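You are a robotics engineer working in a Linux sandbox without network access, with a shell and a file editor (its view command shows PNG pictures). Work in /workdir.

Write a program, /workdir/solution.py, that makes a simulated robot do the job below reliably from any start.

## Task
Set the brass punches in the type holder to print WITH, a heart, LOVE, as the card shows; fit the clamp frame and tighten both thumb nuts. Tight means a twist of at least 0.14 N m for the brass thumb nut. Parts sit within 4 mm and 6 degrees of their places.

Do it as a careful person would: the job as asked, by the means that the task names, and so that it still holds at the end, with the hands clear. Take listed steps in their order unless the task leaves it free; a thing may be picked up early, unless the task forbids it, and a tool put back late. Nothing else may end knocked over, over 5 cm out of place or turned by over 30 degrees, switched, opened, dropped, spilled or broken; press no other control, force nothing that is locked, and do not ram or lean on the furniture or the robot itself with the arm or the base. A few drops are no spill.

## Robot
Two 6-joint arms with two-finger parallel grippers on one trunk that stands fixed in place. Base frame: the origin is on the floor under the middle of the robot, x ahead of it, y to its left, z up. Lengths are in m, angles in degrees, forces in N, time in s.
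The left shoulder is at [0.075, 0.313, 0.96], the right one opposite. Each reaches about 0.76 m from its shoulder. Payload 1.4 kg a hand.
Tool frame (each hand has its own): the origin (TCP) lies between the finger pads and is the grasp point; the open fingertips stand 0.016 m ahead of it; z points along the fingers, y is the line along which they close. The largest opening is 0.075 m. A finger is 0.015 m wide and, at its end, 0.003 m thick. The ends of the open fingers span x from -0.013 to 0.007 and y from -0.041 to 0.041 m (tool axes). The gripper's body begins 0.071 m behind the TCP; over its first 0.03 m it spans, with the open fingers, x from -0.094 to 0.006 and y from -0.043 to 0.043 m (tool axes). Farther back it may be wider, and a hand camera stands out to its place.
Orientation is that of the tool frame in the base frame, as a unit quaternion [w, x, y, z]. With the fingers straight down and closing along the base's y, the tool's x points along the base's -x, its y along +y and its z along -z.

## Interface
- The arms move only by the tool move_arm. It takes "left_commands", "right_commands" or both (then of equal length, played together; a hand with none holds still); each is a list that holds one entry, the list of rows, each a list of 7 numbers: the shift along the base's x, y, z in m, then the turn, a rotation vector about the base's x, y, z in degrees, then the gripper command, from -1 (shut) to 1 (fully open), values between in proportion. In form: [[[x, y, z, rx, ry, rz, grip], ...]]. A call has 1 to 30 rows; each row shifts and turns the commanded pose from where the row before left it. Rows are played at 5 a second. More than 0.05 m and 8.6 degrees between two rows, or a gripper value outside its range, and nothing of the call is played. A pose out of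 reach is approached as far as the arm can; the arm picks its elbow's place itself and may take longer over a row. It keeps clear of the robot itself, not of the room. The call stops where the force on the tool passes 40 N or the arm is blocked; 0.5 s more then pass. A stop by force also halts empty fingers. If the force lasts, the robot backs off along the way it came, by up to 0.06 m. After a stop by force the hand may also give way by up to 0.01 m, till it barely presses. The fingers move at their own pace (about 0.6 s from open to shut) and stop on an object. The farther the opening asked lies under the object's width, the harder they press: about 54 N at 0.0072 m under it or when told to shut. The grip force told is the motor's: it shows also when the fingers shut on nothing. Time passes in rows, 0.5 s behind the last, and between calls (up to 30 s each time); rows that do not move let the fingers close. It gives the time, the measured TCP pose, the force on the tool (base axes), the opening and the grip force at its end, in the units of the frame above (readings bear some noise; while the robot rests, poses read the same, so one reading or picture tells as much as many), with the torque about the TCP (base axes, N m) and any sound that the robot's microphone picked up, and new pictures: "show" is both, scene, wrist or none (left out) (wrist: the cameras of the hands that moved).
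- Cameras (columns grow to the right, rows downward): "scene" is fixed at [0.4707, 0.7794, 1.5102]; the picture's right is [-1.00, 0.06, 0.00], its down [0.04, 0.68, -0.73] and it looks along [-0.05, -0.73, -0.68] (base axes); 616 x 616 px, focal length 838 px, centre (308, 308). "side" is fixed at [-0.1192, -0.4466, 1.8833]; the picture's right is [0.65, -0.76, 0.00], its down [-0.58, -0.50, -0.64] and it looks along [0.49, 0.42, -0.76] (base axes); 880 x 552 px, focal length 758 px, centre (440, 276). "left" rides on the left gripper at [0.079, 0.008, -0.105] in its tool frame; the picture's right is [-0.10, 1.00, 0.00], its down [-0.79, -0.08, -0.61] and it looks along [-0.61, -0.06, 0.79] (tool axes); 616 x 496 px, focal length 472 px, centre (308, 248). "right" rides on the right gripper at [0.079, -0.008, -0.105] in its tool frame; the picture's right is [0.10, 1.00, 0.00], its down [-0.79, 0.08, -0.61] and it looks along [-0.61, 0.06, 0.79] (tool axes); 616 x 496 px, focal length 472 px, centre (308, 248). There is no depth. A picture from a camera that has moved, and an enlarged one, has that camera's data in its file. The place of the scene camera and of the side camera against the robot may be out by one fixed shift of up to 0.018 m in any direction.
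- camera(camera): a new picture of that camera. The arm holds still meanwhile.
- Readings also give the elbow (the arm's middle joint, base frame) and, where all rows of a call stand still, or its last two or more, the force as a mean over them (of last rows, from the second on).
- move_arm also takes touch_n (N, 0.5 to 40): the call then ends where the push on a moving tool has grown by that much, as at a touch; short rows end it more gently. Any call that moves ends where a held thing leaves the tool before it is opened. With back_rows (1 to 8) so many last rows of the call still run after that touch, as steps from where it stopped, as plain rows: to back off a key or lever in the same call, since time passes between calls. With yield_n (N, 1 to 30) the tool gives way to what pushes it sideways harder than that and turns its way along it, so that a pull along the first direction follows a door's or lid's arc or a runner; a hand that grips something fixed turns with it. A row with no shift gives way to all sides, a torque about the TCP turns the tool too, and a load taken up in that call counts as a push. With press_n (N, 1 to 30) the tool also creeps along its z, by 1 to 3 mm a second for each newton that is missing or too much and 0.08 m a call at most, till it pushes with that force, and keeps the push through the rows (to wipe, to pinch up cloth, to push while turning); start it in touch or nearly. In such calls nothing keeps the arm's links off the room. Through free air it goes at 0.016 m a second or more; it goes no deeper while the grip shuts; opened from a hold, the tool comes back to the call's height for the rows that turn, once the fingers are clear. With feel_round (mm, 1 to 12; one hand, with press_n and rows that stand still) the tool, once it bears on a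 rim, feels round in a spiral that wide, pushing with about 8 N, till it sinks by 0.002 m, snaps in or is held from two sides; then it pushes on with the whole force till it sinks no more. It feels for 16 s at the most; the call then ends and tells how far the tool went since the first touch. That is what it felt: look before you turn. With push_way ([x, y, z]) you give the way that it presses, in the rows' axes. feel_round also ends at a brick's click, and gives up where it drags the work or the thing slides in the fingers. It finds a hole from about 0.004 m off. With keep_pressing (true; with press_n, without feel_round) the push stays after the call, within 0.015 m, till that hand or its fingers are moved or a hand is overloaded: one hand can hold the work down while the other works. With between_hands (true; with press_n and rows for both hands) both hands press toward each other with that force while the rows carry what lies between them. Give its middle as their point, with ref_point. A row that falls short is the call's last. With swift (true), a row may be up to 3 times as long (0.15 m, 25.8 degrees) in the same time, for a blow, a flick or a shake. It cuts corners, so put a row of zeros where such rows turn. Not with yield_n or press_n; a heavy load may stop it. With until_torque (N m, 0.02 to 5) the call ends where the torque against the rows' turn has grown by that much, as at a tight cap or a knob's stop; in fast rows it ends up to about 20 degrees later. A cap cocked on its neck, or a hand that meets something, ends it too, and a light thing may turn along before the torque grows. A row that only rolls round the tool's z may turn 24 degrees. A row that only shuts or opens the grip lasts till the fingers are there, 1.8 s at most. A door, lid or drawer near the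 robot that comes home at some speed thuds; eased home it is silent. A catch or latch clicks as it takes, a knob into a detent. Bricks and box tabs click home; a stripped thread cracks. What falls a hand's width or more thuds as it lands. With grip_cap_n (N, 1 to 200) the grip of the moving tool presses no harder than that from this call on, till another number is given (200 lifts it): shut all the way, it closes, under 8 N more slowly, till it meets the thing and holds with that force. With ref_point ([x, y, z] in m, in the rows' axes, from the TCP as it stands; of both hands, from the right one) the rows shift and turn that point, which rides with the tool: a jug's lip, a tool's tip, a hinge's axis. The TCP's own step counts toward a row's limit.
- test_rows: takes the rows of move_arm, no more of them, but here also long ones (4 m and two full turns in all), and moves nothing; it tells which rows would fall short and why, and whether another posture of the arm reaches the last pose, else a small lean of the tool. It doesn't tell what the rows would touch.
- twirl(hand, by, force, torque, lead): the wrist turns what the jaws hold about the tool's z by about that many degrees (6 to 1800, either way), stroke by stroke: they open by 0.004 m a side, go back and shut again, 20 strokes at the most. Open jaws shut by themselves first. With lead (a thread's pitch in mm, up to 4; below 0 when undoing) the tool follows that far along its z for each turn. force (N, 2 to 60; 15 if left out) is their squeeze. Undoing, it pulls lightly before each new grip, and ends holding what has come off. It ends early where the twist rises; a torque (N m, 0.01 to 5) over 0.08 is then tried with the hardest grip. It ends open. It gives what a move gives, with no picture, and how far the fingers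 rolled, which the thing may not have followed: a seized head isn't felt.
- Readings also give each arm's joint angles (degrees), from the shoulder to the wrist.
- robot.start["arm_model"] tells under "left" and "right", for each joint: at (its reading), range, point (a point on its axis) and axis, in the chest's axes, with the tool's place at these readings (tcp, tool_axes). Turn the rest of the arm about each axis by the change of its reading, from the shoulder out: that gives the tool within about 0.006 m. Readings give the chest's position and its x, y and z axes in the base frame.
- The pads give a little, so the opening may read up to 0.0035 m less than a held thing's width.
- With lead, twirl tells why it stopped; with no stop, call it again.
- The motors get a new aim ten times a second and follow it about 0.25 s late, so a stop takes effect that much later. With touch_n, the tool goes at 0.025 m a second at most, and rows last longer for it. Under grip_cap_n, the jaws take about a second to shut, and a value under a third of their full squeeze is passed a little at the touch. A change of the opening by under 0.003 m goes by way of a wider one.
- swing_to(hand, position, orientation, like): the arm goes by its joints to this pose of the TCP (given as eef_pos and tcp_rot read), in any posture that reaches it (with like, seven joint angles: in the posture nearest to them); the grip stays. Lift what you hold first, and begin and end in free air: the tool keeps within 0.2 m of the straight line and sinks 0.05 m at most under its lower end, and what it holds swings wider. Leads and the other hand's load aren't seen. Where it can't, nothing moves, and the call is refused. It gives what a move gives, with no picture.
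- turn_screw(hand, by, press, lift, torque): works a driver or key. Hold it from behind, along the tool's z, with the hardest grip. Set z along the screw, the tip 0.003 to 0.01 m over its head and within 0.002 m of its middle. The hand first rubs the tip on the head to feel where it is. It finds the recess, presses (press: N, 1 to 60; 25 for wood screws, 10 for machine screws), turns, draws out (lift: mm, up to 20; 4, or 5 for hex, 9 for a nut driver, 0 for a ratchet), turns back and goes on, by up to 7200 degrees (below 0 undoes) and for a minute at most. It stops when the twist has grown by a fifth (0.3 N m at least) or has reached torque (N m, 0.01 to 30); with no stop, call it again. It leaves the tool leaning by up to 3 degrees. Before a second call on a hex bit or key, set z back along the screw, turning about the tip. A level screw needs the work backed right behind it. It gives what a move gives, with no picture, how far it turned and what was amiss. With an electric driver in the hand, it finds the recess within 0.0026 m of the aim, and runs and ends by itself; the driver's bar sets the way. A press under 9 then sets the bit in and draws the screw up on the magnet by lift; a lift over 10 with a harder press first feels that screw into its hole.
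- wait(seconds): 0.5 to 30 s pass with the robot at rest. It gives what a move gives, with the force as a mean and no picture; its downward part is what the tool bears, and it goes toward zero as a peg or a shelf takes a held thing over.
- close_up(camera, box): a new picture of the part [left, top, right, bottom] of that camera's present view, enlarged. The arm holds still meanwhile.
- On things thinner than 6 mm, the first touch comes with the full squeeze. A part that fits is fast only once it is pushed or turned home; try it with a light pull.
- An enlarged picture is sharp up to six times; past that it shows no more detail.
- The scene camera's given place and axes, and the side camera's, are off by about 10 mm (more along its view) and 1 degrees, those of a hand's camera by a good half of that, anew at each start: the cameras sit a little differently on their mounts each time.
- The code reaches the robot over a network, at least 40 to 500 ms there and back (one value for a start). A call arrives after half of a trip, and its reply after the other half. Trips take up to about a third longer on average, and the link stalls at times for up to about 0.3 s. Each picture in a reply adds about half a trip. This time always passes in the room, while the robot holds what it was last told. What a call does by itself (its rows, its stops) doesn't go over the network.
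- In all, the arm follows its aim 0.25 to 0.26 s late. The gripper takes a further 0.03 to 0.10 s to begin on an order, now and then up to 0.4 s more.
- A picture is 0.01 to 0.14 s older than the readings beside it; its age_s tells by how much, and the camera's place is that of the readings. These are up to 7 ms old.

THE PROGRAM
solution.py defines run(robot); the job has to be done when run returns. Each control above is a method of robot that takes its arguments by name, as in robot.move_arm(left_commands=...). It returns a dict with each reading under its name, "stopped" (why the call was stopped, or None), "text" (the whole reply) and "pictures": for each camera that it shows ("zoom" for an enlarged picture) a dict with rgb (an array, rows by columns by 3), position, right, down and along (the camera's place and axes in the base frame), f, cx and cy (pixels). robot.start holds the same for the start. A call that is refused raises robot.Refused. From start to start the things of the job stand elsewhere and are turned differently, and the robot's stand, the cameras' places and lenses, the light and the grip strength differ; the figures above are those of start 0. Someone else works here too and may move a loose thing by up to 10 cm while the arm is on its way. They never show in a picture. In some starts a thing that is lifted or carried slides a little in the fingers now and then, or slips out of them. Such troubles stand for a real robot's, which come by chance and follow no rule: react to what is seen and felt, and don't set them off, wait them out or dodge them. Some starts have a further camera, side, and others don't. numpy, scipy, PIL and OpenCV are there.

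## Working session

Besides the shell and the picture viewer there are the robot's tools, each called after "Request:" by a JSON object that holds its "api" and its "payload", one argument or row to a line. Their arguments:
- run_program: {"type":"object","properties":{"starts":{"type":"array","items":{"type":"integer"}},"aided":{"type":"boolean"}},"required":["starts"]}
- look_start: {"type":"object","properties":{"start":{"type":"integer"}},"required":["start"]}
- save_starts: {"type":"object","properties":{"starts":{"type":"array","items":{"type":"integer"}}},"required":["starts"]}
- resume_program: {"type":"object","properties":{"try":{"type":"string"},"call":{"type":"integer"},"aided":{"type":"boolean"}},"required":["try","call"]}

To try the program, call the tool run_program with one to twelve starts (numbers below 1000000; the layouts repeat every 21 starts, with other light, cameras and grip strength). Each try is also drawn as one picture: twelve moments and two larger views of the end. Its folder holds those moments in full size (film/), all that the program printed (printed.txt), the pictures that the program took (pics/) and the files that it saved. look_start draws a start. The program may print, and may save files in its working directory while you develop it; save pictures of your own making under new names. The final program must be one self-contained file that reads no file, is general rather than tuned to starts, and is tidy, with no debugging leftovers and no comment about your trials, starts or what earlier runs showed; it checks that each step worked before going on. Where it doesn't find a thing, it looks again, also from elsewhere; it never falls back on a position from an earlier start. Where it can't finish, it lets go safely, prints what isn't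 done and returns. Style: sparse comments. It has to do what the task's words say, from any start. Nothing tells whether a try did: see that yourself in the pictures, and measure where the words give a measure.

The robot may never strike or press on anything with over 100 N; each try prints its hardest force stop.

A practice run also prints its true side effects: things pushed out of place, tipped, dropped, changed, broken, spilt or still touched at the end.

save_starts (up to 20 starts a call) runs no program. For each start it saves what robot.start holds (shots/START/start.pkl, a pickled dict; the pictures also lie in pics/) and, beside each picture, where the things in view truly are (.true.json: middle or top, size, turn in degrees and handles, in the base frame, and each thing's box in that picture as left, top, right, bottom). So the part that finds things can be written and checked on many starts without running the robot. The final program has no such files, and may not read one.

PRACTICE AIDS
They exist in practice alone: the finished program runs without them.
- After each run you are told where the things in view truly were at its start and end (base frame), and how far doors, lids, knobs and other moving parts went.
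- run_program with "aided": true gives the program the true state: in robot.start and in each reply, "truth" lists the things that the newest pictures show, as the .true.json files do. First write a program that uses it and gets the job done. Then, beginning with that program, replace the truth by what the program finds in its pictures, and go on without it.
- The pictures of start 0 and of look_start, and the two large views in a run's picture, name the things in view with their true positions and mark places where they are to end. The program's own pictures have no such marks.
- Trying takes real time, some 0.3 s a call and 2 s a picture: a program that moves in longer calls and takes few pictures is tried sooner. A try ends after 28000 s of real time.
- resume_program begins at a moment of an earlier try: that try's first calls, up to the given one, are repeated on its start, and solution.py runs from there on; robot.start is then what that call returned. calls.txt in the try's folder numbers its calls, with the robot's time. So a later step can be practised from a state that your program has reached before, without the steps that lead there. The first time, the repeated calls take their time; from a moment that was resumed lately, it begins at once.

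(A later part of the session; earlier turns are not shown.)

Request:
{"api": "run_program", "payload": {
  "starts": [62,79,63,68,80,82,66,70,78,71,77,73]
}}

```text
start 62: the program ran to its end; ended at 1693 s after 899 calls; force stops 0; side effects: none; picture: runs/039_start62/film.png
truly, at the start (base frame, m): type holder middle [0.561, 0.015, 0.775], turned -92.0 degrees; letter w punch middle [0.351, 0.263, 0.772], turned -40.0 degrees; letter i punch middle [0.58, 0.162, 0.772], turned 47.0 degrees; letter t punch middle [0.363, 0.357, 0.767], turned 90.0 degrees; letter h punch middle [0.446, 0.399, 0.772], turned 137.0 degrees; heart punch middle [0.578, 0.379, 0.772], turned 11.0 degrees; letter l punch middle [0.396, 0.42, 0.772], turned -10.0 degrees; letter o punch middle [0.504, 0.17, 0.783], turned -125.0 degrees; letter v punch middle [0.589, 0.266, 0.772], turned -11.0 degrees; letter e punch middle [0.437, 0.144, 0.766], turned 99.0 degrees; clamp frame middle [0.454, 0.01, 0.774], turned -92.0 degrees; brass thumb nut middle [0.397, -0.116, 0.765], turned -44.0 degrees; brass thumb nut middle [0.387, -0.022, 0.765], turned 77.0 degrees; letter n punch middle [0.468, 0.231, 0.78], turned -90.0 degrees; type board middle [0.468, 0.25, 0.765], turned -90.0 degrees; letter a punch middle [0.53, 0.307, 0.78], turned -90.0 degrees
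truly, at the end (base frame, m): type holder middle [0.379, -0.055, 0.775], turned -90.0 degrees; letter w punch middle [0.38, -0.112, 0.782], turned -90.0 degrees; letter i punch middle [0.38, -0.097, 0.782], turned -90.0 degrees; letter t punch middle [0.38, -0.085, 0.782], turned -90.0 degrees; letter h punch middle [0.38, -0.07, 0.782], turned -90.0 degrees; heart punch middle [0.38, -0.054, 0.782], turned -90.0 degrees; letter l punch middle [0.38, -0.04, 0.782], turned -90.0 degrees; letter o punch middle [0.38, -0.025, 0.782], turned 90.0 degrees; letter v punch middle [0.38, -0.009, 0.782], turned -90.0 degrees; letter e punch middle [0.38, 0.005, 0.782], turned -90.0 degrees; clamp frame middle [0.38, -0.055, 0.778], turned -90.0 degrees; brass thumb nut middle [0.379, -0.155, 0.786], turned -138.0 degrees; brass thumb nut middle [0.38, 0.046, 0.786], turned 0.0 degrees; type board middle [0.468, 0.25, 0.765], turned -90.0 degrees; letter n punch middle [0.468, 0.231, 0.78], turned -90.0 degrees; letter a punch middle [0.53, 0.307, 0.78], turned -90.0 degrees
The type is set and both nuts are tight.
calls 899 pics 157 t 1693.2 cpu 189

start 79: the program ran to its end; ended at 904 s after 365 calls; force stops 0; side effects: none; picture: runs/039_start79/film.png
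truly, at the start (base frame, m): type holder middle [0.586, -0.024, 0.775], turned -88.0 degrees; letter w punch middle [0.412, 0.107, 0.772], turned 26.0 degrees; letter i punch middle [0.451, 0.335, 0.772], turned -101.0 degrees; letter t punch middle [0.518, 0.354, 0.772], turned -39.0 degrees; letter h punch middle [0.629, 0.188, 0.772], turned 154.0 degrees; heart punch middle [0.414, 0.03, 0.772], turned -16.0 degrees; letter l punch middle [0.574, 0.319, 0.772], turned 163.0 degrees; letter o punch middle [0.633, 0.271, 0.772], turned -107.0 degrees; letter v punch middle [0.424, 0.39, 0.772], turned 156.0 degrees; letter e punch middle [0.544, 0.119, 0.783], turned 5.0 degrees; clamp frame middle [0.481, -0.034, 0.774], turned -85.0 degrees; brass thumb nut middle [0.449, -0.217, 0.765], turned 46.0 degrees; brass thumb nut middle [0.457, -0.275, 0.765], turned -153.0 degrees; letter n punch middle [0.518, 0.181, 0.78], turned -90.0 degrees; frame rest middle [0.481, -0.034, 0.766], turned -85.0 degrees; type board middle [0.518, 0.2, 0.765], turned -90.0 degrees
truly, at the end (base frame, m): type holder middle [0.528, -0.045, 0.783], turned -90.0 degrees; letter w punch middle [0.412, 0.107, 0.772], turned 26.0 degrees; letter i punch middle [0.451, 0.335, 0.772], turned -101.0 degrees; letter t punch middle [0.518, 0.354, 0.772], turned -39.0 degrees; letter h punch middle [0.629, 0.188, 0.772], turned 154.0 degrees; heart punch middle [0.414, 0.03, 0.772], turned -16.0 degrees; letter l punch middle [0.574, 0.319, 0.772], turned 163.0 degrees; letter o punch middle [0.633, 0.271, 0.772], turned -107.0 degrees; letter v punch middle [0.424, 0.39, 0.772], turned 156.0 degrees; letter e punch middle [0.544, 0.119, 0.783], turned 5.0 degrees; clamp frame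 middle [0.481, -0.034, 0.774], turned -86.0 degrees; brass thumb nut middle [0.483, -0.19, 0.765], turned -106.0 degrees; brass thumb nut middle [0.457, -0.275, 0.765], turned -153.0 degrees; type board middle [0.518, 0.2, 0.765], turned -90.0 degrees; letter n punch middle [0.518, 0.181, 0.78], turned -90.0 degrees; letter a punch middle [0.58, 0.257, 0.78], turned -90.0 degrees
Stopped: a part is nowhere to be seen.
Not done: the punches W I T H heart L O V E, the clamp frame, 2 of the nuts.
calls 365 pics 165 t 903.5 cpu 420

start 63: the program ran to its end; ended at 380 s after 181 calls; force stops 0; side effects: none; picture: runs/039_start63/film.png
truly, at the start (base frame, m): type holder middle [0.653, -0.032, 0.775], turned -92.0 degrees; letter w punch middle [0.486, 0.035, 0.772], turned 25.0 degrees; letter i punch middle [0.543, 0.3, 0.764], turned 102.0 degrees; letter t punch middle [0.46, 0.216, 0.772], turned -91.0 degrees; letter h punch middle [0.495, 0.157, 0.783], turned 78.0 degrees; heart punch middle [0.686, 0.246, 0.772], turned -48.0 degrees; letter l punch middle [0.533, 0.344, 0.772], turned -162.0 degrees; letter o punch middle [0.682, 0.143, 0.772], turned -15.0 degrees; letter v punch middle [0.614, 0.34, 0.772], turned 82.0 degrees; letter e punch middle [0.451, 0.236, 0.766], turned -117.0 degrees; clamp frame middle [0.56, -0.036, 0.774], turned -94.0 degrees; brass thumb nut middle [0.492, -0.052, 0.765], turned 175.0 degrees; brass thumb nut middle [0.489, -0.164, 0.765], turned -24.0 degrees; letter n punch middle [0.568, 0.181, 0.78], turned -90.0 degrees; frame rest middle [0.56, -0.036, 0.766], turned -94.0 degrees; type board middle [0.568, 0.2, 0.765], turned -90.0 degrees
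truly, at the end (base frame, m): type holder middle [0.609, -0.051, 0.775], turned -94.0 degrees; letter w punch middle [0.486, 0.035, 0.772], turned 25.0 degrees; letter i punch middle [0.543, 0.3, 0.764], turned 102.0 degrees; letter t punch middle [0.46, 0.216, 0.772], turned -91.0 degrees; letter h punch middle [0.495, 0.157, 0.783], turned 78.0 degrees; heart punch middle [0.686, 0.246, 0.772], turned -48.0 degrees; letter l punch middle [0.533, 0.344, 0.772], turned -162.0 degrees; letter o punch middle [0.682, 0.143, 0.772], turned -15.0 degrees; letter v punch middle [0.614, 0.34, 0.772], turned 82.0 degrees; letter e punch middle [0.451, 0.236, 0.766], turned -117.0 degrees; clamp frame middle [0.559, -0.036, 0.774], turned -94.0 degrees; brass thumb nut middle [0.492, -0.052, 0.765], turned 175.0 degrees; brass thumb nut middle [0.552, -0.185, 0.765], turned -123.0 degrees; type board middle [0.568, 0.2, 0.765], turned -90.0 degrees; letter n punch middle [0.568, 0.181, 0.78], turned -90.0 degrees; setting card middle [0.634, -0.247, 0.815], turned -95.0 degrees
Stopped: the holder cannot be brought within reach.
Not done: the punches W I T H heart L O V E, the clamp frame, 2 of the nuts.
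calls 181 pics 91 t 379.2 cpu 81

start 68: the program ran to its end; ended at 1670 s after 804 calls; force stops 0; side effects: none; picture: runs/039_start68/film.png
truly, at the start (base frame, m): type holder middle [0.64, -0.122, 0.775], turned -104.0 degrees; letter w punch middle [0.555, 0.215, 0.772], turned -97.0 degrees; letter i punch middle [0.689, 0.157, 0.772], turned -142.0 degrees; letter t punch middle [0.441, 0.208, 0.772], turned 21.0 degrees; letter h punch middle [0.655, 0.228, 0.772], turned -157.0 degrees; heart punch middle [0.601, 0.041, 0.783], turned -178.0 degrees; letter l punch middle [0.533, 0.149, 0.783], turned -142.0 degrees; letter o punch middle [0.589, 0.298, 0.772], turned 172.0 degrees; letter v punch middle [0.465, 0.261, 0.772], turned -39.0 degrees; letter e punch middle [0.465, 0.098, 0.766], turned 179.0 degrees; clamp frame middle [0.526, -0.114, 0.774], turned -88.0 degrees; brass thumb nut middle [0.466, -0.097, 0.765], turned 149.0 degrees; brass thumb nut middle [0.511, -0.262, 0.765], turned 171.0 degrees; frame rest middle [0.526, -0.114, 0.766], turned -88.0 degrees; letter n punch middle [0.568, 0.081, 0.78], turned -90.0 degrees; type board middle [0.568, 0.1, 0.765], turned -90.0 degrees
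truly, at the end (base frame, m): type holder middle [0.464, -0.318, 0.775], turned -84.0 degrees; letter w punch middle [0.47, -0.375, 0.782], turned -83.0 degrees; letter i punch middle [0.469, -0.36, 0.782], turned -84.0 degrees; letter t punch middle [0.468, -0.348, 0.782], turned -84.0 degrees; letter h punch middle [0.465, -0.333, 0.782], turned 96.0 degrees; heart punch middle [0.464, -0.317, 0.782], turned -84.0 degrees; letter l punch middle [0.462, -0.303, 0.782], turned -83.0 degrees; letter o punch middle [0.46, -0.289, 0.782], turned 96.0 degrees; letter v punch middle [0.458, -0.273, 0.782], turned -84.0 degrees; letter e punch middle [0.457, -0.259, 0.782], turned -84.0 degrees; clamp frame middle [0.464, -0.319, 0.778], turned -84.0 degrees; brass thumb nut middle [0.475, -0.417, 0.786], turned -20.0 degrees; brass thumb nut middle [0.452, -0.218, 0.786], turned -90.0 degrees; setting card middle [0.626, -0.335, 0.815], turned -82.0 degrees
The type is set and both nuts are tight.
calls 804 pics 160 t 1669.3 cpu 181

start 80: the program ran to its end; ended at 1310 s after 842 calls; force stops 0; side effects: none; picture: runs/039_start80/film.png
truly, at the start (base frame, m): type holder middle [0.639, -0.186, 0.775], turned -86.0 degrees; letter w punch middle [0.47, 0.175, 0.772], turned 164.0 degrees; letter i punch middle [0.461, -0.118, 0.772], turned -138.0 degrees; letter t punch middle [0.551, 0.155, 0.772], turned 157.0 degrees; letter h punch middle [0.603, 0.204, 0.772], turned -121.0 degrees; heart punch middle [0.467, -0.066, 0.772], turned -79.0 degrees; letter l punch middle [0.455, 0.068, 0.772], turned 179.0 degrees; letter o punch middle [0.686, 0.085, 0.772], turned -32.0 degrees; letter v punch middle [0.451, -0.012, 0.767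], turned 91.0 degrees; letter e punch middle [0.63, 0.069, 0.78], turned -90.0 degrees; clamp frame middle [0.537, -0.169, 0.774], turned -96.0 degrees; brass thumb nut middle [0.506, -0.334, 0.765], turned 8.0 degrees; brass thumb nut middle [0.475, -0.425, 0.765], turned -144.0 degrees; frame rest middle [0.537, -0.169, 0.766], turned -96.0 degrees; letter n punch middle [0.568, 0.031, 0.78], turned -90.0 degrees; setting card middle [0.623, -0.399, 0.815], turned -92.0 degrees
truly, at the end (base frame, m): type holder middle [0.465, -0.264, 0.775], turned -90.0 degrees; letter w punch middle [0.464, -0.321, 0.782], turned -90.0 degrees; letter i punch middle [0.465, -0.306, 0.782], turned -90.0 degrees; letter t punch middle [0.464, -0.294, 0.782], turned -90.0 degrees; letter h punch middle [0.465, -0.279, 0.782], turned -90.0 degrees; heart punch middle [0.465, -0.263, 0.782], turned -90.0 degrees; letter l punch middle [0.465, -0.249, 0.782], turned -90.0 degrees; letter o punch middle [0.465, -0.234, 0.782], turned -90.0 degrees; letter v punch middle [0.465, -0.218, 0.782], turned -90.0 degrees; letter e punch middle [0.465, -0.204, 0.782], turned -90.0 degrees; clamp frame middle [0.465, -0.265, 0.778], turned -90.0 degrees; brass thumb nut middle [0.465, -0.164, 0.786], turned -179.0 degrees; brass thumb nut middle [0.464, -0.364, 0.786], turned 60.0 degrees; setting card middle [0.623, -0.399, 0.815], turned -92.0 degrees; frame rest middle [0.537, -0.169, 0.766], turned -97.0 degrees
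The type is set and both nuts are tight.
calls 842 pics 147 t 1309.5 cpu 177

start 82: the program ran to its end; ended at 2058 s after 1074 calls; force stops 0; side effects: none; picture: runs/039_start82/film.png
truly, at the start (base frame, m): type holder middle [0.53, -0.022, 0.775], turned -90.0 degrees; letter w punch middle [0.581, 0.015, 0.772], turned 93.0 degrees; letter i punch middle [0.37, 0.332, 0.772], turned 63.0 degrees; letter t punch middle [0.481, 0.056, 0.772], turned -142.0 degrees; letter h punch middle [0.48, -0.031, 0.772], turned 173.0 degrees; heart punch middle [0.604, 0.115, 0.768], turned -175.0 degrees; letter l punch middle [0.384, 0.245, 0.777], turned 53.0 degrees; letter o punch middle [0.488, 0.246, 0.78], turned 162.0 degrees; letter v punch middle [0.372, 0.064, 0.772], turned 78.0 degrees; letter e punch middle [0.369, 0.01, 0.772], turned 41.0 degrees; clamp frame middle [0.43, -0.022, 0.774], turned -90.0 degrees; brass thumb nut middle [0.343, -0.04, 0.765], turned 54.0 degrees; brass thumb nut middle [0.422, -0.217, 0.765], turned 26.0 degrees; frame rest middle [0.43, -0.022, 0.766], turned -90.0 degrees; setting card middle [0.5, -0.235, 0.815], turned -95.0 degrees; letter n punch middle [0.481, 0.184, 0.78], turned -98.0 degrees
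truly, at the end (base frame, m): type holder middle [0.357, -0.186, 0.775], turned -90.0 degrees; letter w punch middle [0.357, -0.244, 0.782], turned -90.0 degrees; letter i punch middle [0.357, -0.228, 0.782], turned 90.0 degrees; letter t punch middle [0.357, -0.217, 0.782], turned -90.0 degrees; letter h punch middle [0.357, -0.202, 0.782], turned 90.0 degrees; heart punch middle [0.357, -0.186, 0.782], turned -90.0 degrees; letter l punch middle [0.357, -0.172, 0.782], turned -90.0 degrees; letter o punch middle [0.357, -0.157, 0.782], turned 90.0 degrees; letter v punch middle [0.357, -0.14, 0.782], turned -89.0 degrees; letter e punch middle [0.357, -0.126, 0.782], turned -89.0 degrees; clamp frame middle [0.357, -0.187, 0.778], turned -90.0 degrees; brass thumb nut middle [0.357, -0.286, 0.792], turned -59.0 degrees; brass thumb nut middle [0.422, -0.217, 0.765], turned 26.0 degrees; setting card middle [0.5, -0.235, 0.815], turned -95.0 degrees; type board middle [0.483, 0.203, 0.765], turned -98.0 degrees; letter n punch middle [0.481, 0.184, 0.78], turned -98.0 degrees
Stopped: too many tries came to nothing.
Not done: 2 of the nuts.
calls 1074 pics 444 t 2057.8 cpu 668

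start 66: the program ran to its end; ended at 1492 s after 769 calls; force stops 0; side effects: none; picture: runs/039_start66/film.png
truly, at the start (base frame, m): type holder middle [0.599, -0.09, 0.775], turned 83.0 degrees; letter w punch middle [0.559, 0.32, 0.772], turned -2.0 degrees; letter i punch middle [0.445, -0.084, 0.772], turned -59.0 degrees; letter t punch middle [0.625, 0.134, 0.772], turned -11.0 degrees; letter h punch middle [0.516, 0.314, 0.772], turned -166.0 degrees; heart punch middle [0.39, 0.057, 0.772], turned -68.0 degrees; letter l punch middle [0.461, 0.34, 0.772], turned -180.0 degrees; letter o punch middle [0.497, 0.174, 0.783], turned 90.0 degrees; letter v punch middle [0.505, 0.224, 0.783], turned 162.0 degrees; letter e punch middle [0.427, -0.023, 0.772], turned -81.0 degrees; clamp frame middle [0.508, -0.083, 0.774], turned -95.0 degrees; brass thumb nut middle [0.501, -0.238, 0.765], turned 107.0 degrees; brass thumb nut middle [0.428, -0.191, 0.765], turned -3.0 degrees; letter n punch middle [0.518, 0.131, 0.78], turned -90.0 degrees; type board middle [0.518, 0.15, 0.765], turned -90.0 degrees; letter f punch middle [0.58, 0.131, 0.78], turned -90.0 degrees
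truly, at the end (base frame, m): type holder middle [0.423, -0.231, 0.775], turned 91.0 degrees; letter w punch middle [0.424, -0.288, 0.782], turned -90.0 degrees; letter i punch middle [0.423, -0.273, 0.782], turned -89.0 degrees; letter t punch middle [0.423, -0.261, 0.782], turned -89.0 degrees; letter h punch middle [0.423, -0.246, 0.782], turned -89.0 degrees; heart punch middle [0.423, -0.23, 0.782], turned -89.0 degrees; letter l punch middle [0.423, -0.216, 0.782], turned -89.0 degrees; letter o punch middle [0.423, -0.201, 0.782], turned 91.0 degrees; letter v punch middle [0.422, -0.185, 0.782], turned -89.0 degrees; letter e punch middle [0.422, -0.17, 0.782], turned -89.0 degrees; clamp frame middle [0.423, -0.231, 0.778], turned -90.0 degrees; brass thumb nut middle [0.424, -0.331, 0.786], turned -134.0 degrees; brass thumb nut middle [0.422, -0.13, 0.786], turned -143.0 degrees; setting card middle [0.59, -0.294, 0.815], turned -90.0 degrees; type board middle [0.518, 0.15, 0.765], turned -90.0 degrees; letter n punch middle [0.518, 0.131, 0.78], turned -90.0 degrees
The type is set and both nuts are tight.
calls 769 pics 130 t 1492.3 cpu 156

start 70: the program ran to its end; ended at 1290 s after 746 calls; force stops 0; side effects: none; picture: runs/039_start70/film.png
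truly, at the start (base frame, m): type holder middle [0.564, -0.137, 0.775], turned -95.0 degrees; letter w punch middle [0.434, 0.075, 0.783], turned -176.0 degrees; letter i punch middle [0.467, 0.213, 0.772], turned 75.0 degrees; letter t punch middle [0.415, -0.041, 0.772], turned -74.0 degrees; letter h punch middle [0.57, -0.003, 0.768], turned 114.0 degrees; heart punch middle [0.627, -0.062, 0.772], turned -153.0 degrees; letter l punch middle [0.416, 0.204, 0.766], turned 94.0 degrees; letter o punch middle [0.447, 0.139, 0.782], turned 54.0 degrees; letter v punch middle [0.607, 0.243, 0.772], turned 33.0 degrees; letter e punch middle [0.511, 0.245, 0.772], turned -156.0 degrees; clamp frame middle [0.483, -0.123, 0.774], turned -93.0 degrees; brass thumb nut middle [0.416, -0.093, 0.765], turned -24.0 degrees; brass thumb nut middle [0.431, -0.394, 0.765], turned -77.0 degrees; frame rest middle [0.483, -0.123, 0.766], turned -93.0 degrees; letter n punch middle [0.518, 0.078, 0.78], turned -89.0 degrees; type board middle [0.518, 0.097, 0.765], turned -89.0 degrees
truly, at the end (base frame, m): type holder middle [0.42, -0.232, 0.775], turned -87.0 degrees; letter w punch middle [0.423, -0.29, 0.782], turned -87.0 degrees; letter i punch middle [0.422, -0.274, 0.782], turned -87.0 degrees; letter t punch middle [0.422, -0.263, 0.782], turned -87.0 degrees; letter h punch middle [0.421, -0.248, 0.782], turned -87.0 degrees; heart punch middle [0.42, -0.232, 0.782], turned -87.0 degrees; letter l punch middle [0.419, -0.218, 0.782], turned -87.0 degrees; letter o punch middle [0.419, -0.203, 0.782], turned -87.0 degrees; letter v punch middle [0.418, -0.187, 0.782], turned -87.0 degrees; letter e punch middle [0.417, -0.173, 0.782], turned -87.0 degrees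; clamp frame middle [0.42, -0.233, 0.778], turned -87.0 degrees; brass thumb nut middle [0.415, -0.132, 0.786], turned -51.0 degrees; brass thumb nut middle [0.425, -0.332, 0.786], turned 148.0 degrees; setting card middle [0.59, -0.344, 0.815], turned -90.0 degrees; frame rest middle [0.483, -0.123, 0.766], turned -93.0 degrees
The type is set and both nuts are tight.
calls 746 pics 149 t 1290.1 cpu 186

start 78: the program ran to its end; ended at 1308 s after 769 calls; force stops 0; side effects: none; picture: runs/039_start78/film.png
truly, at the start (base frame, m): type holder middle [0.567, -0.125, 0.775], turned -94.0 degrees; letter w punch middle [0.4, 0.16, 0.771], turned -15.0 degrees; letter i punch middle [0.458, 0.25, 0.772], turned -108.0 degrees; letter t punch middle [0.417, 0.001, 0.772], turned 35.0 degrees; letter h punch middle [0.633, 0.034, 0.772], turned -74.0 degrees; heart punch middle [0.416, 0.083, 0.778], turned -114.0 degrees; letter l punch middle [0.42, -0.045, 0.772], turned -137.0 degrees; letter o punch middle [0.527, 0.262, 0.772], turned -15.0 degrees; letter v punch middle [0.569, 0.211, 0.772], turned 12.0 degrees; letter e punch middle [0.416, 0.198, 0.766], turned -56.0 degrees; clamp frame middle [0.482, -0.115, 0.774], turned -88.0 degrees; brass thumb nut middle [0.478, -0.357, 0.765], turned 80.0 degrees; brass thumb nut middle [0.421, -0.242, 0.765], turned 38.0 degrees; frame rest middle [0.482, -0.115, 0.766], turned -88.0 degrees; setting card middle [0.596, -0.349, 0.815], turned -92.0 degrees; letter n punch middle [0.518, 0.081, 0.78], turned -90.0 degrees
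truly, at the end (base frame, m): type holder middle [0.412, -0.288, 0.775], turned -91.0 degrees; letter w punch middle [0.411, -0.346, 0.782], turned -91.0 degrees; letter i punch middle [0.411, -0.33, 0.782], turned -91.0 degrees; letter t punch middle [0.412, -0.319, 0.782], turned -91.0 degrees; letter h punch middle [0.411, -0.303, 0.782], turned -91.0 degrees; heart punch middle [0.412, -0.287, 0.782], turned -91.0 degrees; letter l punch middle [0.412, -0.273, 0.782], turned -91.0 degrees; letter o punch middle [0.412, -0.259, 0.782], turned -91.0 degrees; letter v punch middle [0.412, -0.242, 0.782], turned -91.0 degrees; letter e punch middle [0.413, -0.228, 0.782], turned -91.0 degrees; clamp frame middle [0.412, -0.289, 0.778], turned -91.0 degrees; brass thumb nut middle [0.411, -0.388, 0.786], turned -67.0 degrees; brass thumb nut middle [0.413, -0.188, 0.786], turned -140.0 degrees; setting card middle [0.596, -0.349, 0.815], turned -92.0 degrees; frame rest middle [0.482, -0.115, 0.766], turned -88.0 degrees; letter a punch middle [0.583, 0.156, 0.78], turned -90.0 degrees
The type is set and both nuts are tight.
calls 769 pics 156 t 1308.2 cpu 197

start 71: the program ran to its end; ended at 1433 s after 783 calls; force stops 0; side effects: none; picture: runs/039_start71/film.png
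truly, at the start (base frame, m): type holder middle [0.456, -0.083, 0.775], turned 95.0 degrees; letter w punch middle [0.307, 0.025, 0.772], turned -166.0 degrees; letter i punch middle [0.407, 0.248, 0.772], turned 30.0 degrees; letter t punch middle [0.442, 0.069, 0.783], turned 166.0 degrees; letter h punch middle [0.308, 0.119, 0.772], turned 17.0 degrees; heart punch middle [0.5, 0.28, 0.772], turned -101.0 degrees; letter l punch middle [0.351, 0.133, 0.782], turned -133.0 degrees; letter o punch middle [0.317, 0.265, 0.772], turned -179.0 degrees; letter v punch middle [0.364, 0.244, 0.772], turned 98.0 degrees; letter e punch middle [0.363, 0.347, 0.772], turned -122.0 degrees; clamp frame middle [0.38, -0.072, 0.774], turned -90.0 degrees; brass thumb nut middle [0.343, -0.229, 0.765], turned 50.0 degrees; brass thumb nut middle [0.548, 0.018, 0.765], turned 98.0 degrees; letter n punch middle [0.418, 0.131, 0.78], turned -90.0 degrees; frame rest middle [0.38, -0.072, 0.766], turned -90.0 degrees; type board middle [0.418, 0.15, 0.765], turned -90.0 degrees
truly, at the end (base frame, m): type holder middle [0.303, -0.079, 0.775], turned 90.0 degrees; letter w punch middle [0.303, -0.136, 0.782], turned -90.0 degrees; letter i punch middle [0.303, -0.121, 0.782], turned -90.0 degrees; letter t punch middle [0.304, -0.11, 0.782], turned -90.0 degrees; letter h punch middle [0.303, -0.094, 0.782], turned -90.0 degrees; heart punch middle [0.303, -0.078, 0.782], turned -90.0 degrees; letter l punch middle [0.303, -0.064, 0.782], turned -90.0 degrees; letter o punch middle [0.303, -0.05, 0.782], turned -90.0 degrees; letter v punch middle [0.304, -0.033, 0.782], turned -90.0 degrees; letter e punch middle [0.304, -0.019, 0.782], turned -90.0 degrees; clamp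 frame middle [0.304, -0.079, 0.778], turned -90.0 degrees; brass thumb nut middle [0.303, -0.179, 0.786], turned -56.0 degrees; brass thumb nut middle [0.304, 0.021, 0.786], turned -172.0 degrees; setting card middle [0.486, -0.296, 0.815], turned -95.0 degrees; letter a punch middle [0.48, 0.207, 0.78], turned -90.0 degrees; type board middle [0.418, 0.15, 0.765], turned -90.0 degrees
The type is set and both nuts are tight.
calls 783 pics 147 t 1432.5 cpu 156

start 77: the program ran to its end; ended at 1419 s after 780 calls; force stops 0; side effects: none; picture: runs/039_start77/film.png
truly, at the start (base frame, m): type holder middle [0.528, -0.161, 0.775], turned -86.0 degrees; letter w punch middle [0.347, 0.099, 0.772], turned 76.0 degrees; letter i punch middle [0.491, 0.206, 0.772], turned 4.0 degrees; letter t punch middle [0.584, 0.114, 0.772], turned -171.0 degrees; letter h punch middle [0.571, 0.188, 0.772], turned -77.0 degrees; heart punch middle [0.532, -0.017, 0.782], turned -116.0 degrees; letter l punch middle [0.379, -0.088, 0.772], turned -35.0 degrees; letter o punch middle [0.377, -0.138, 0.772], turned 52.0 degrees; letter v punch middle [0.479, 0.125, 0.783], turned 175.0 degrees; letter e punch middle [0.454, 0.177, 0.772], turned -92.0 degrees; clamp frame middle [0.454, -0.184, 0.774], turned -91.0 degrees; brass thumb nut middle [0.402, -0.351, 0.765], turned 44.0 degrees; brass thumb nut middle [0.385, -0.41, 0.765], turned 92.0 degrees; frame rest middle [0.454, -0.184, 0.766], turned -91.0 degrees; letter n punch middle [0.468, 0.031, 0.78], turned -90.0 degrees; type board middle [0.468, 0.05, 0.765], turned -90.0 degrees
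truly, at the end (base frame, m): type holder middle [0.382, -0.162, 0.775], turned -91.0 degrees; letter w punch middle [0.382, -0.219, 0.782], turned -91.0 degrees; letter i punch middle [0.382, -0.204, 0.782], turned -91.0 degrees; letter t punch middle [0.382, -0.192, 0.782], turned -91.0 degrees; letter h punch middle [0.382, -0.177, 0.782], turned -91.0 degrees; heart punch middle [0.382, -0.161, 0.782], turned -91.0 degrees; letter l punch middle [0.383, -0.147, 0.782], turned -91.0 degrees; letter o punch middle [0.383, -0.132, 0.782], turned -91.0 degrees; letter v punch middle [0.383, -0.116, 0.782], turned -91.0 degrees; letter e punch middle [0.383, -0.102, 0.782], turned -91.0 degrees; clamp frame middle [0.382, -0.163, 0.778], turned -91.0 degrees; brass thumb nut middle [0.384, -0.062, 0.786], turned -173.0 degrees; brass thumb nut middle [0.381, -0.262, 0.786], turned -101.0 degrees; setting card middle [0.49, -0.389, 0.815], turned -92.0 degrees; frame rest middle [0.454, -0.184, 0.766], turned -91.0 degrees; letter a punch middle [0.53, 0.107, 0.78], turned -90.0 degrees
The type is set and both nuts are tight.
calls 780 pics 148 t 1419.3 cpu 166

start 73: the program ran to its end; ended at 1674 s after 855 calls; force stops 0; side effects: none; picture: runs/039_start73/film.png
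truly, at the start (base frame, m): type holder middle [0.519, -0.069, 0.775], turned -90.0 degrees; letter w punch middle [0.515, 0.3, 0.772], turned 101.0 degrees; letter i punch middle [0.562, 0.288, 0.772], turned -13.0 degrees; letter t punch middle [0.589, -0.02, 0.772], turned -15.0 degrees; letter h punch middle [0.447, 0.089, 0.783], turned 118.0 degrees; heart punch middle [0.354, 0.078, 0.772], turned -128.0 degrees; letter l punch middle [0.426, 0.251, 0.772], turned -169.0 degrees; letter o punch middle [0.342, 0.175, 0.771], turned 88.0 degrees; letter v punch middle [0.407, 0.293, 0.772], turned -93.0 degrees; letter e punch middle [0.467, 0.275, 0.772], turned -49.0 degrees; clamp frame middle [0.442, -0.081, 0.774], turned -91.0 degrees; brass thumb nut middle [0.372, -0.07, 0.765], turned -41.0 degrees; brass thumb nut middle [0.388, -0.27, 0.765], turned 169.0 degrees; letter n punch middle [0.468, 0.131, 0.78], turned -90.0 degrees; frame rest middle [0.442, -0.081, 0.766], turned -91.0 degrees; type board middle [0.468, 0.15, 0.765], turned -90.0 degrees
truly, at the end (base frame, m): type holder middle [0.372, -0.076, 0.775], turned -90.0 degrees; letter w punch middle [0.372, -0.134, 0.782], turned -90.0 degrees; letter i punch middle [0.372, -0.118, 0.782], turned 90.0 degrees; letter t punch middle [0.372, -0.107, 0.782], turned -90.0 degrees; letter h punch middle [0.372, -0.091, 0.782], turned 90.0 degrees; heart punch middle [0.372, -0.075, 0.782], turned -90.0 degrees; letter l punch middle [0.372, -0.061, 0.782], turned -90.0 degrees; letter o punch middle [0.372, -0.046, 0.782], turned 90.0 degrees; letter v punch middle [0.372, -0.03, 0.782], turned -90.0 degrees; letter e punch middle [0.372, -0.016, 0.782], turned -90.0 degrees; clamp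 frame middle [0.372, -0.077, 0.778], turned -90.0 degrees; brass thumb nut middle [0.371, 0.024, 0.786], turned 174.0 degrees; brass thumb nut middle [0.372, -0.176, 0.786], turned 66.0 degrees; setting card middle [0.531, -0.293, 0.815], turned -90.0 degrees; letter a punch middle [0.53, 0.207, 0.78], turned -90.0 degrees; type board middle [0.468, 0.15, 0.765], turned -90.0 degrees
The type is set and both nuts are tight.
calls 855 pics 161 t 1673.8 cpu 177
```

```bash
cd /workdir; cat dev/t.sh; for s in 79 63; do echo == $s; grep -v "saw\|NEW\|CK\|miss" runs/039_start$s/trace.txt | cut -c1-210 | head -70; done
```

```text
#!/bin/bash
# t.sh RUN [skip] [n] : trace without routine sightings
grep -v "MAP\| dq \|saw . holder\|saw . board\|saw . card\|miss . card\|miss . board" runs/$1/trace.txt | tail -n +${2:-1} | head -${3:-70} | cut -c1-${4:-420}
== 79
  5 p2       7 mount left [ 2.6 -1.8  3.7] [ 0.1  -0.03 -0.  ]
 10 p4      15 mount right [ 0.5  6.7 -0.4] [ 0.49 -0.01 -0.19]
 10 p4      15 SURVEY
 53 p33     85 BENCH [ 428. -152.  760.] yaw -90.0 tilt 0.0 2.53
 53 p33     85 TAKE nut [ 470.6 -217.   760. ] yaw 2.1 tilt 0.0 right lean 0 slant 0 w21.8 sp34 k300000 c0.05 -> [ 503. -193.  760.] yaw 120.0 tilt 0.0
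 55 p34     92   NOT TAKEN op 34.30
 55 p34     92 BENCH [ 428. -152.  760.] yaw -90.0 tilt 0.0 2.53
 55 p34     92 TAKE nut [ 469.4 -218.7  760. ] yaw 2.0 tilt 0.0 right lean 0 slant 0 w21.8 sp34 k100000 c0.07 -> [ 503. -193.  760.] yaw -150.0 tilt 0.0
 59 p35    100     go True n 2 err [-0.1 -0.2 -0.1] 0.2 F [ 1. -1.  2.] 
 60 p35    101     go True n 1 err [ 0.1 -0.3  0.6] 0.2 F [-2. -1.  2.] 
 62 p35    104     push [ 0.  0. 28.] 1 F [ 1.  0. -2.] 
 62 p35    104   took op 20.80
 64 p36    110   hold True d [-0.3 -0.1  1. ] [-0.   1.8 -0. ] sup 0.96 let 0.00 sh 0.71
 65 p36    112     go True n 1 err [0.6 0.6 2. ] 0.3 F [-6. -1.  0.] 
 67 p36    114     go True n 2 err [ 0.3  0.3 -0.6] 0.1 F [-4. -2.  3.] 
 69 p36    117     go True n 1 err [-1.3 -0.8 -5. ] 0.4 F [ 0. -0. -2.] 
 70 p37    117 BENCH [ 428. -152.  760.] yaw -90.0 tilt 0.0 1.83
 70 p37    117 TAKE holder [603.  -20.6 760. ] yaw -87.4 tilt 0.0 right lean 25 slant 25 w10.5 sp22 k108 c0.87 -> [ 428. -152.  760.] yaw -90.0 tilt 0.0
 72 p38    122   NOT TAKEN op 75.00
 72 p38    122 BENCH [ 428. -152.  760.] yaw -90.0 tilt 0.0 1.84
 72 p38    122 TAKE holder [603.6 -22.1 760. ] yaw -87.7 tilt 0.0 right lean 25 slant 25 w10.5 sp22 k108 c0.89 -> [ 428. -152.  760.] yaw -90.0 tilt 0.0
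 76 p39    128     go True n 2 err [2.3 0.1 0.1] 0.3 F [-11.  -8.   2.] 
 77 p39    130     go True n 1 err [ 0.7 -1.5 -1. ] 0.3 F [-8. -6.  2.] 
 79 p39    133     push [ 0.  0. 28.] 1 F [  4.   1. -12.] 
 79 p39    133   took op 10.70
 80 p39    136    ## move_arm stopped in row 11 (right hand): the held thing left the tool; the commanded pose is now the measured one []
 80 p39    136 TROUBLE the right hand lost what it held
 80 p39    136 SLIPPED/RECOVER right holder op 0.00
 81 p39    138     go True n 1 err [-0.1  0.6 -4.3] 0.2 F [ 1.  1. -2.] 
 83 p40    139 SURVEY
109 p52    209 SURVEY
134 p63    278 TROUBLE a part is nowhere to be seen
134 p63    278 SURVEY
159 p74    349 SURVEY
185 p86    419 SURVEY
210 p97    488 TROUBLE a part is nowhere to be seen
210 p97    488 SURVEY
235 p108   560 SURVEY
260 p119   627 SURVEY
286 p131   698 TROUBLE a part is nowhere to be seen
286 p131   698 SURVEY
311 p142   762 SURVEY
337 p154   829 SURVEY
362 p165   895 TROUBLE a part is nowhere to be seen
365 p165   904 MAP board [529.9 202.2 760. ] yaw 91.0 tilt 0.0
365 p165   904 MAP frame [497.5 -32.7 772. ] yaw -84.8 tilt 0.0
365 p165   904 MAP W [425.2 106.7 760. ] yaw 26.8 tilt 0.1
365 p165   904 MAP heart [427.9  30.  760. ] yaw -17.1 tilt 0.4
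365 p165   904 MAP O [643.6 275.7 760. ] yaw -105.5 tilt 0.0
365 p165   904 MAP N [530.3 183.2 768.7] yaw 90.8 tilt 0.3
365 p165   904 MAP H [641.4 192.4 760.1] yaw 155.1 tilt 0.1
365 p165   904 MAP nut [ 477.7 -276.2  760. ] yaw -2.2 tilt 0.0
365 p165   904 MAP F [592.6 184.5 768.6] yaw -89.0 tilt 0.9
365 p165   904 MAP V [432.3 390.9 760. ] yaw 157.3 tilt 0.0
365 p165   904 MAP T [526.6 356.4 760.1] yaw -37.9 tilt 0.0
365 p165   904 MAP L [583.6 323.1 760. ] yaw 164.5 tilt 0.2
365 p165   904 MAP A [591.1 260.1 768.4] yaw -89.2 tilt 0.6
365 p165   904 MAP E [556.7 122.1 772. ] yaw 6.1 tilt 0.5
365 p165   904 MAP card [ 621.  -243.5  760. ] yaw -82.0 tilt 0.0
365 p165   904 MAP nut [ 503.6 -192.   760. ] yaw -150.0 tilt 0.0
365 p165   904 MAP I [460.3 336.6 760. ] yaw 80.4 tilt 0.4
365 p165   904 left dq [ 0.9  0.1 -0.1 -1.2  1.   1.4] sag [ 0.   0.7 -0.1  5.3  5.6  0. ] shift [ 0.1 -0.6  0. ] cam [-0.47 -0.01  0.08] foot [ 0.8 -7.9 -0.4] [ 0.  -0.8] link [1.5 3. ]
365 p165   904 right dq [ 1.  -0.1 -0.2 -1.7 -1.4  2.7] sag [0.  0.9 0.  6.7 5.5 0. ] shift [ 0.3 -0.1 -0. ] cam [ 0.3  -0.07  0.04] foot [ 6.9 -7.7 -1.5] [ 0.1 -0.8] link [2.8 2.8]
== 63
  5 p2       9 mount left [-0.8  0.1 -3. ] [-0.23 -0.05  0.2 ]
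 10 p4      19 mount right [ 9.7  4.5 -5. ] [-0.09 -0.08  0.26]
 10 p4      19 SURVEY
 56 p36    120 BENCH [ 476. -200.  760.] yaw -90.0 tilt 0.0 2.54
 56 p36    120 TAKE nut [ 485.1 -168.4  760. ] yaw 6.1 tilt 0.0 right lean 0 slant 0 w21.8 sp34 k0 c0.16 -> [ 547. -193.  760.] yaw -90.0 tilt 0.0
 60 p37    130     go True n 2 err [-0.1 -1.   0.2] 0.2 F [ 8.  2. -0.] 
 62 p37    134     go True n 2 err [0.5 0.3 0.3] 0.1 F [0. 0. 2.] 
 64 p37    138     push [ 0.  0. 28.] 1 F [ 0.  0. -3.] 
 64 p37    138   took op 20.00
 66 p38    142   hold True d [-0.2 -0.2 -0.7] [-0.  -0.1 -0. ] sup 0.99 let 0.00 sh 0.65
 67 p38    144     go True n 1 err [-0.1 -2.6  1.2] 0.4 F [2. 1. 2.] 
 69 p38    148     go True n 2 err [0.7 0.3 1.5] 0.1 F [-7. -2.  3.] 
 71 p38    152     go True n 1 err [-0.3  0.3 -3.7] 0.1 F [ 8.  1. -1.] 
 72 p39    152 BENCH [ 476. -200.  760.] yaw -90.0 tilt 0.0 1.91
 72 p39    152 TAKE holder [654.2 -30.3 760. ] yaw -92.7 tilt 0.0 right lean 25 slant 25 w10.5 sp22 k102 c1.22 -> [ 476. -200.  760.] yaw -90.0 tilt 0.0
 74 p40    157   NOT TAKEN op 74.80
 74 p40    157 BENCH [ 476. -212.  760.] yaw -90.0 tilt 0.0 1.95
 74 p40    157 TAKE holder [651.7 -40.6 760.1] yaw -92.7 tilt 0.0 right lean 25 slant 25 w10.5 sp22 k102 c1.20 -> [ 476. -212.  760.] yaw -90.0 tilt 0.0
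 78 p41    166     go True n 2 err [ 0.  -0.3 -1. ] 0.2 F [-10.  -4.   2.] 
 79 p41    167     go True n 1 err [-0.2 -0.   0.4] 0.2 F [-10.  -4.   1.] 
 81 p41    172     push [ 0.  0. 28.] 1 F [ -5.  -2. -10.] 
 81 p41    172   took op 10.80
 82 p41    175    ## move_arm stopped in row 10 (right hand): the held thing left the tool; the commanded pose is now the measured one []
 82 p41    175 TROUBLE the right hand lost what it held
 82 p41    175 SLIPPED/RECOVER right holder op 0.00
 83 p41    177     go True n 1 err [-1.2 -0.7  0.7] 0.1 F [-8. -4. -3.] 
 85 p42    178 SURVEY
 92 p46    190 BENCH [ 476. -200.  760.] yaw -90.0 tilt 0.0 10.48
 92 p46    190 TROUBLE the holder cannot be brought within reach
 92 p46    190 SURVEY
120 p61    250 BENCH [ 476. -200.  760.] yaw -90.0 tilt 0.0 10.45
120 p61    250 TROUBLE the holder cannot be brought within reach
120 p61    250 SURVEY
148 p75    308 BENCH [ 476. -200.  760.] yaw -90.0 tilt 0.0 10.43
148 p75    308 TROUBLE the holder cannot be brought within reach
148 p75    308 SURVEY
178 p91    369 BENCH [ 476. -200.  760.] yaw -90.0 tilt 0.0 10.44
178 p91    369 TROUBLE the holder cannot be brought within reach
181 p91    379 MAP board [568.1 196.  760. ] yaw 89.3 tilt 0.0
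181 p91    379 MAP T [459.8 213.5 760. ] yaw -91.9 tilt 0.2
181 p91    379 MAP I? [547.1 285.1 764.4] yaw -57.5 tilt 90.1
181 p91    379 MAP heart [687.2 240.8 760. ] yaw -48.9 tilt 0.1
181 p91    379 MAP A [631.1 252.3 768.6] yaw -90.6 tilt 0.1
181 p91    379 MAP O [682.2 137.1 760. ] yaw -15.3 tilt 0.0
181 p91    379 MAP N [567.9 176.9 768.7] yaw 89.3 tilt 0.2
181 p91    379 MAP F [630.1 176.2 768.6] yaw -90.9 tilt 0.8
181 p91    379 MAP V [615.6 335.5 760. ] yaw 81.1 tilt 0.2
181 p91    379 MAP H [492.4 153.8 771. ] yaw 77.3 tilt 9.2
181 p91    379 MAP L [534.8 341.3 760.1] yaw -162.9 tilt 0.2
181 p91    379 MAP E [460.8 240.2 766.5] yaw 97.6 tilt 89.9
181 p91    379 MAP nut [488.1 -56.1 760. ] yaw 3.9 tilt 0.0
181 p91    379 MAP W [482.2  31.  760. ] yaw 24.7 tilt 0.0
181 p91    379 MAP frame [556.6 -41.3 772. ] yaw -94.6 tilt 0.0
181 p91    379 MAP card [ 634.8 -255.   760. ] yaw -95.4 tilt 0.0
181 p91    379 MAP nut [ 548.5 -191.   760. ] yaw -89.9 tilt 0.0
181 p91    379 MAP holder [606.3 -56.8 760. ] yaw -94.2 tilt 0.0
181 p91    379 left dq [-0.4 -0.4 -0.2 -2.7 -0.3 -1.7] sag [ 0.   0.5 -0.2  4.7  6.8  0. ] shift [-0.  -0.6  0.1] cam [-0.18  0.04  0.03] foot [-14.5   3.3  -0.6] [ 0.3 -0.3] link [1.8 2.2]
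181 p91    379 right dq [-0.6  0.4  0.1  2.1  0.2  3. ] sag [0.  0.8 0.3 7.6 6.6 0. ] shift [ 0.4 -0.8 -0.1] cam [0.24 0.14 0.12] foot [-2.2 -5.7 -3.2] [ 0.2 -1.2] link [2.  3.5]
```

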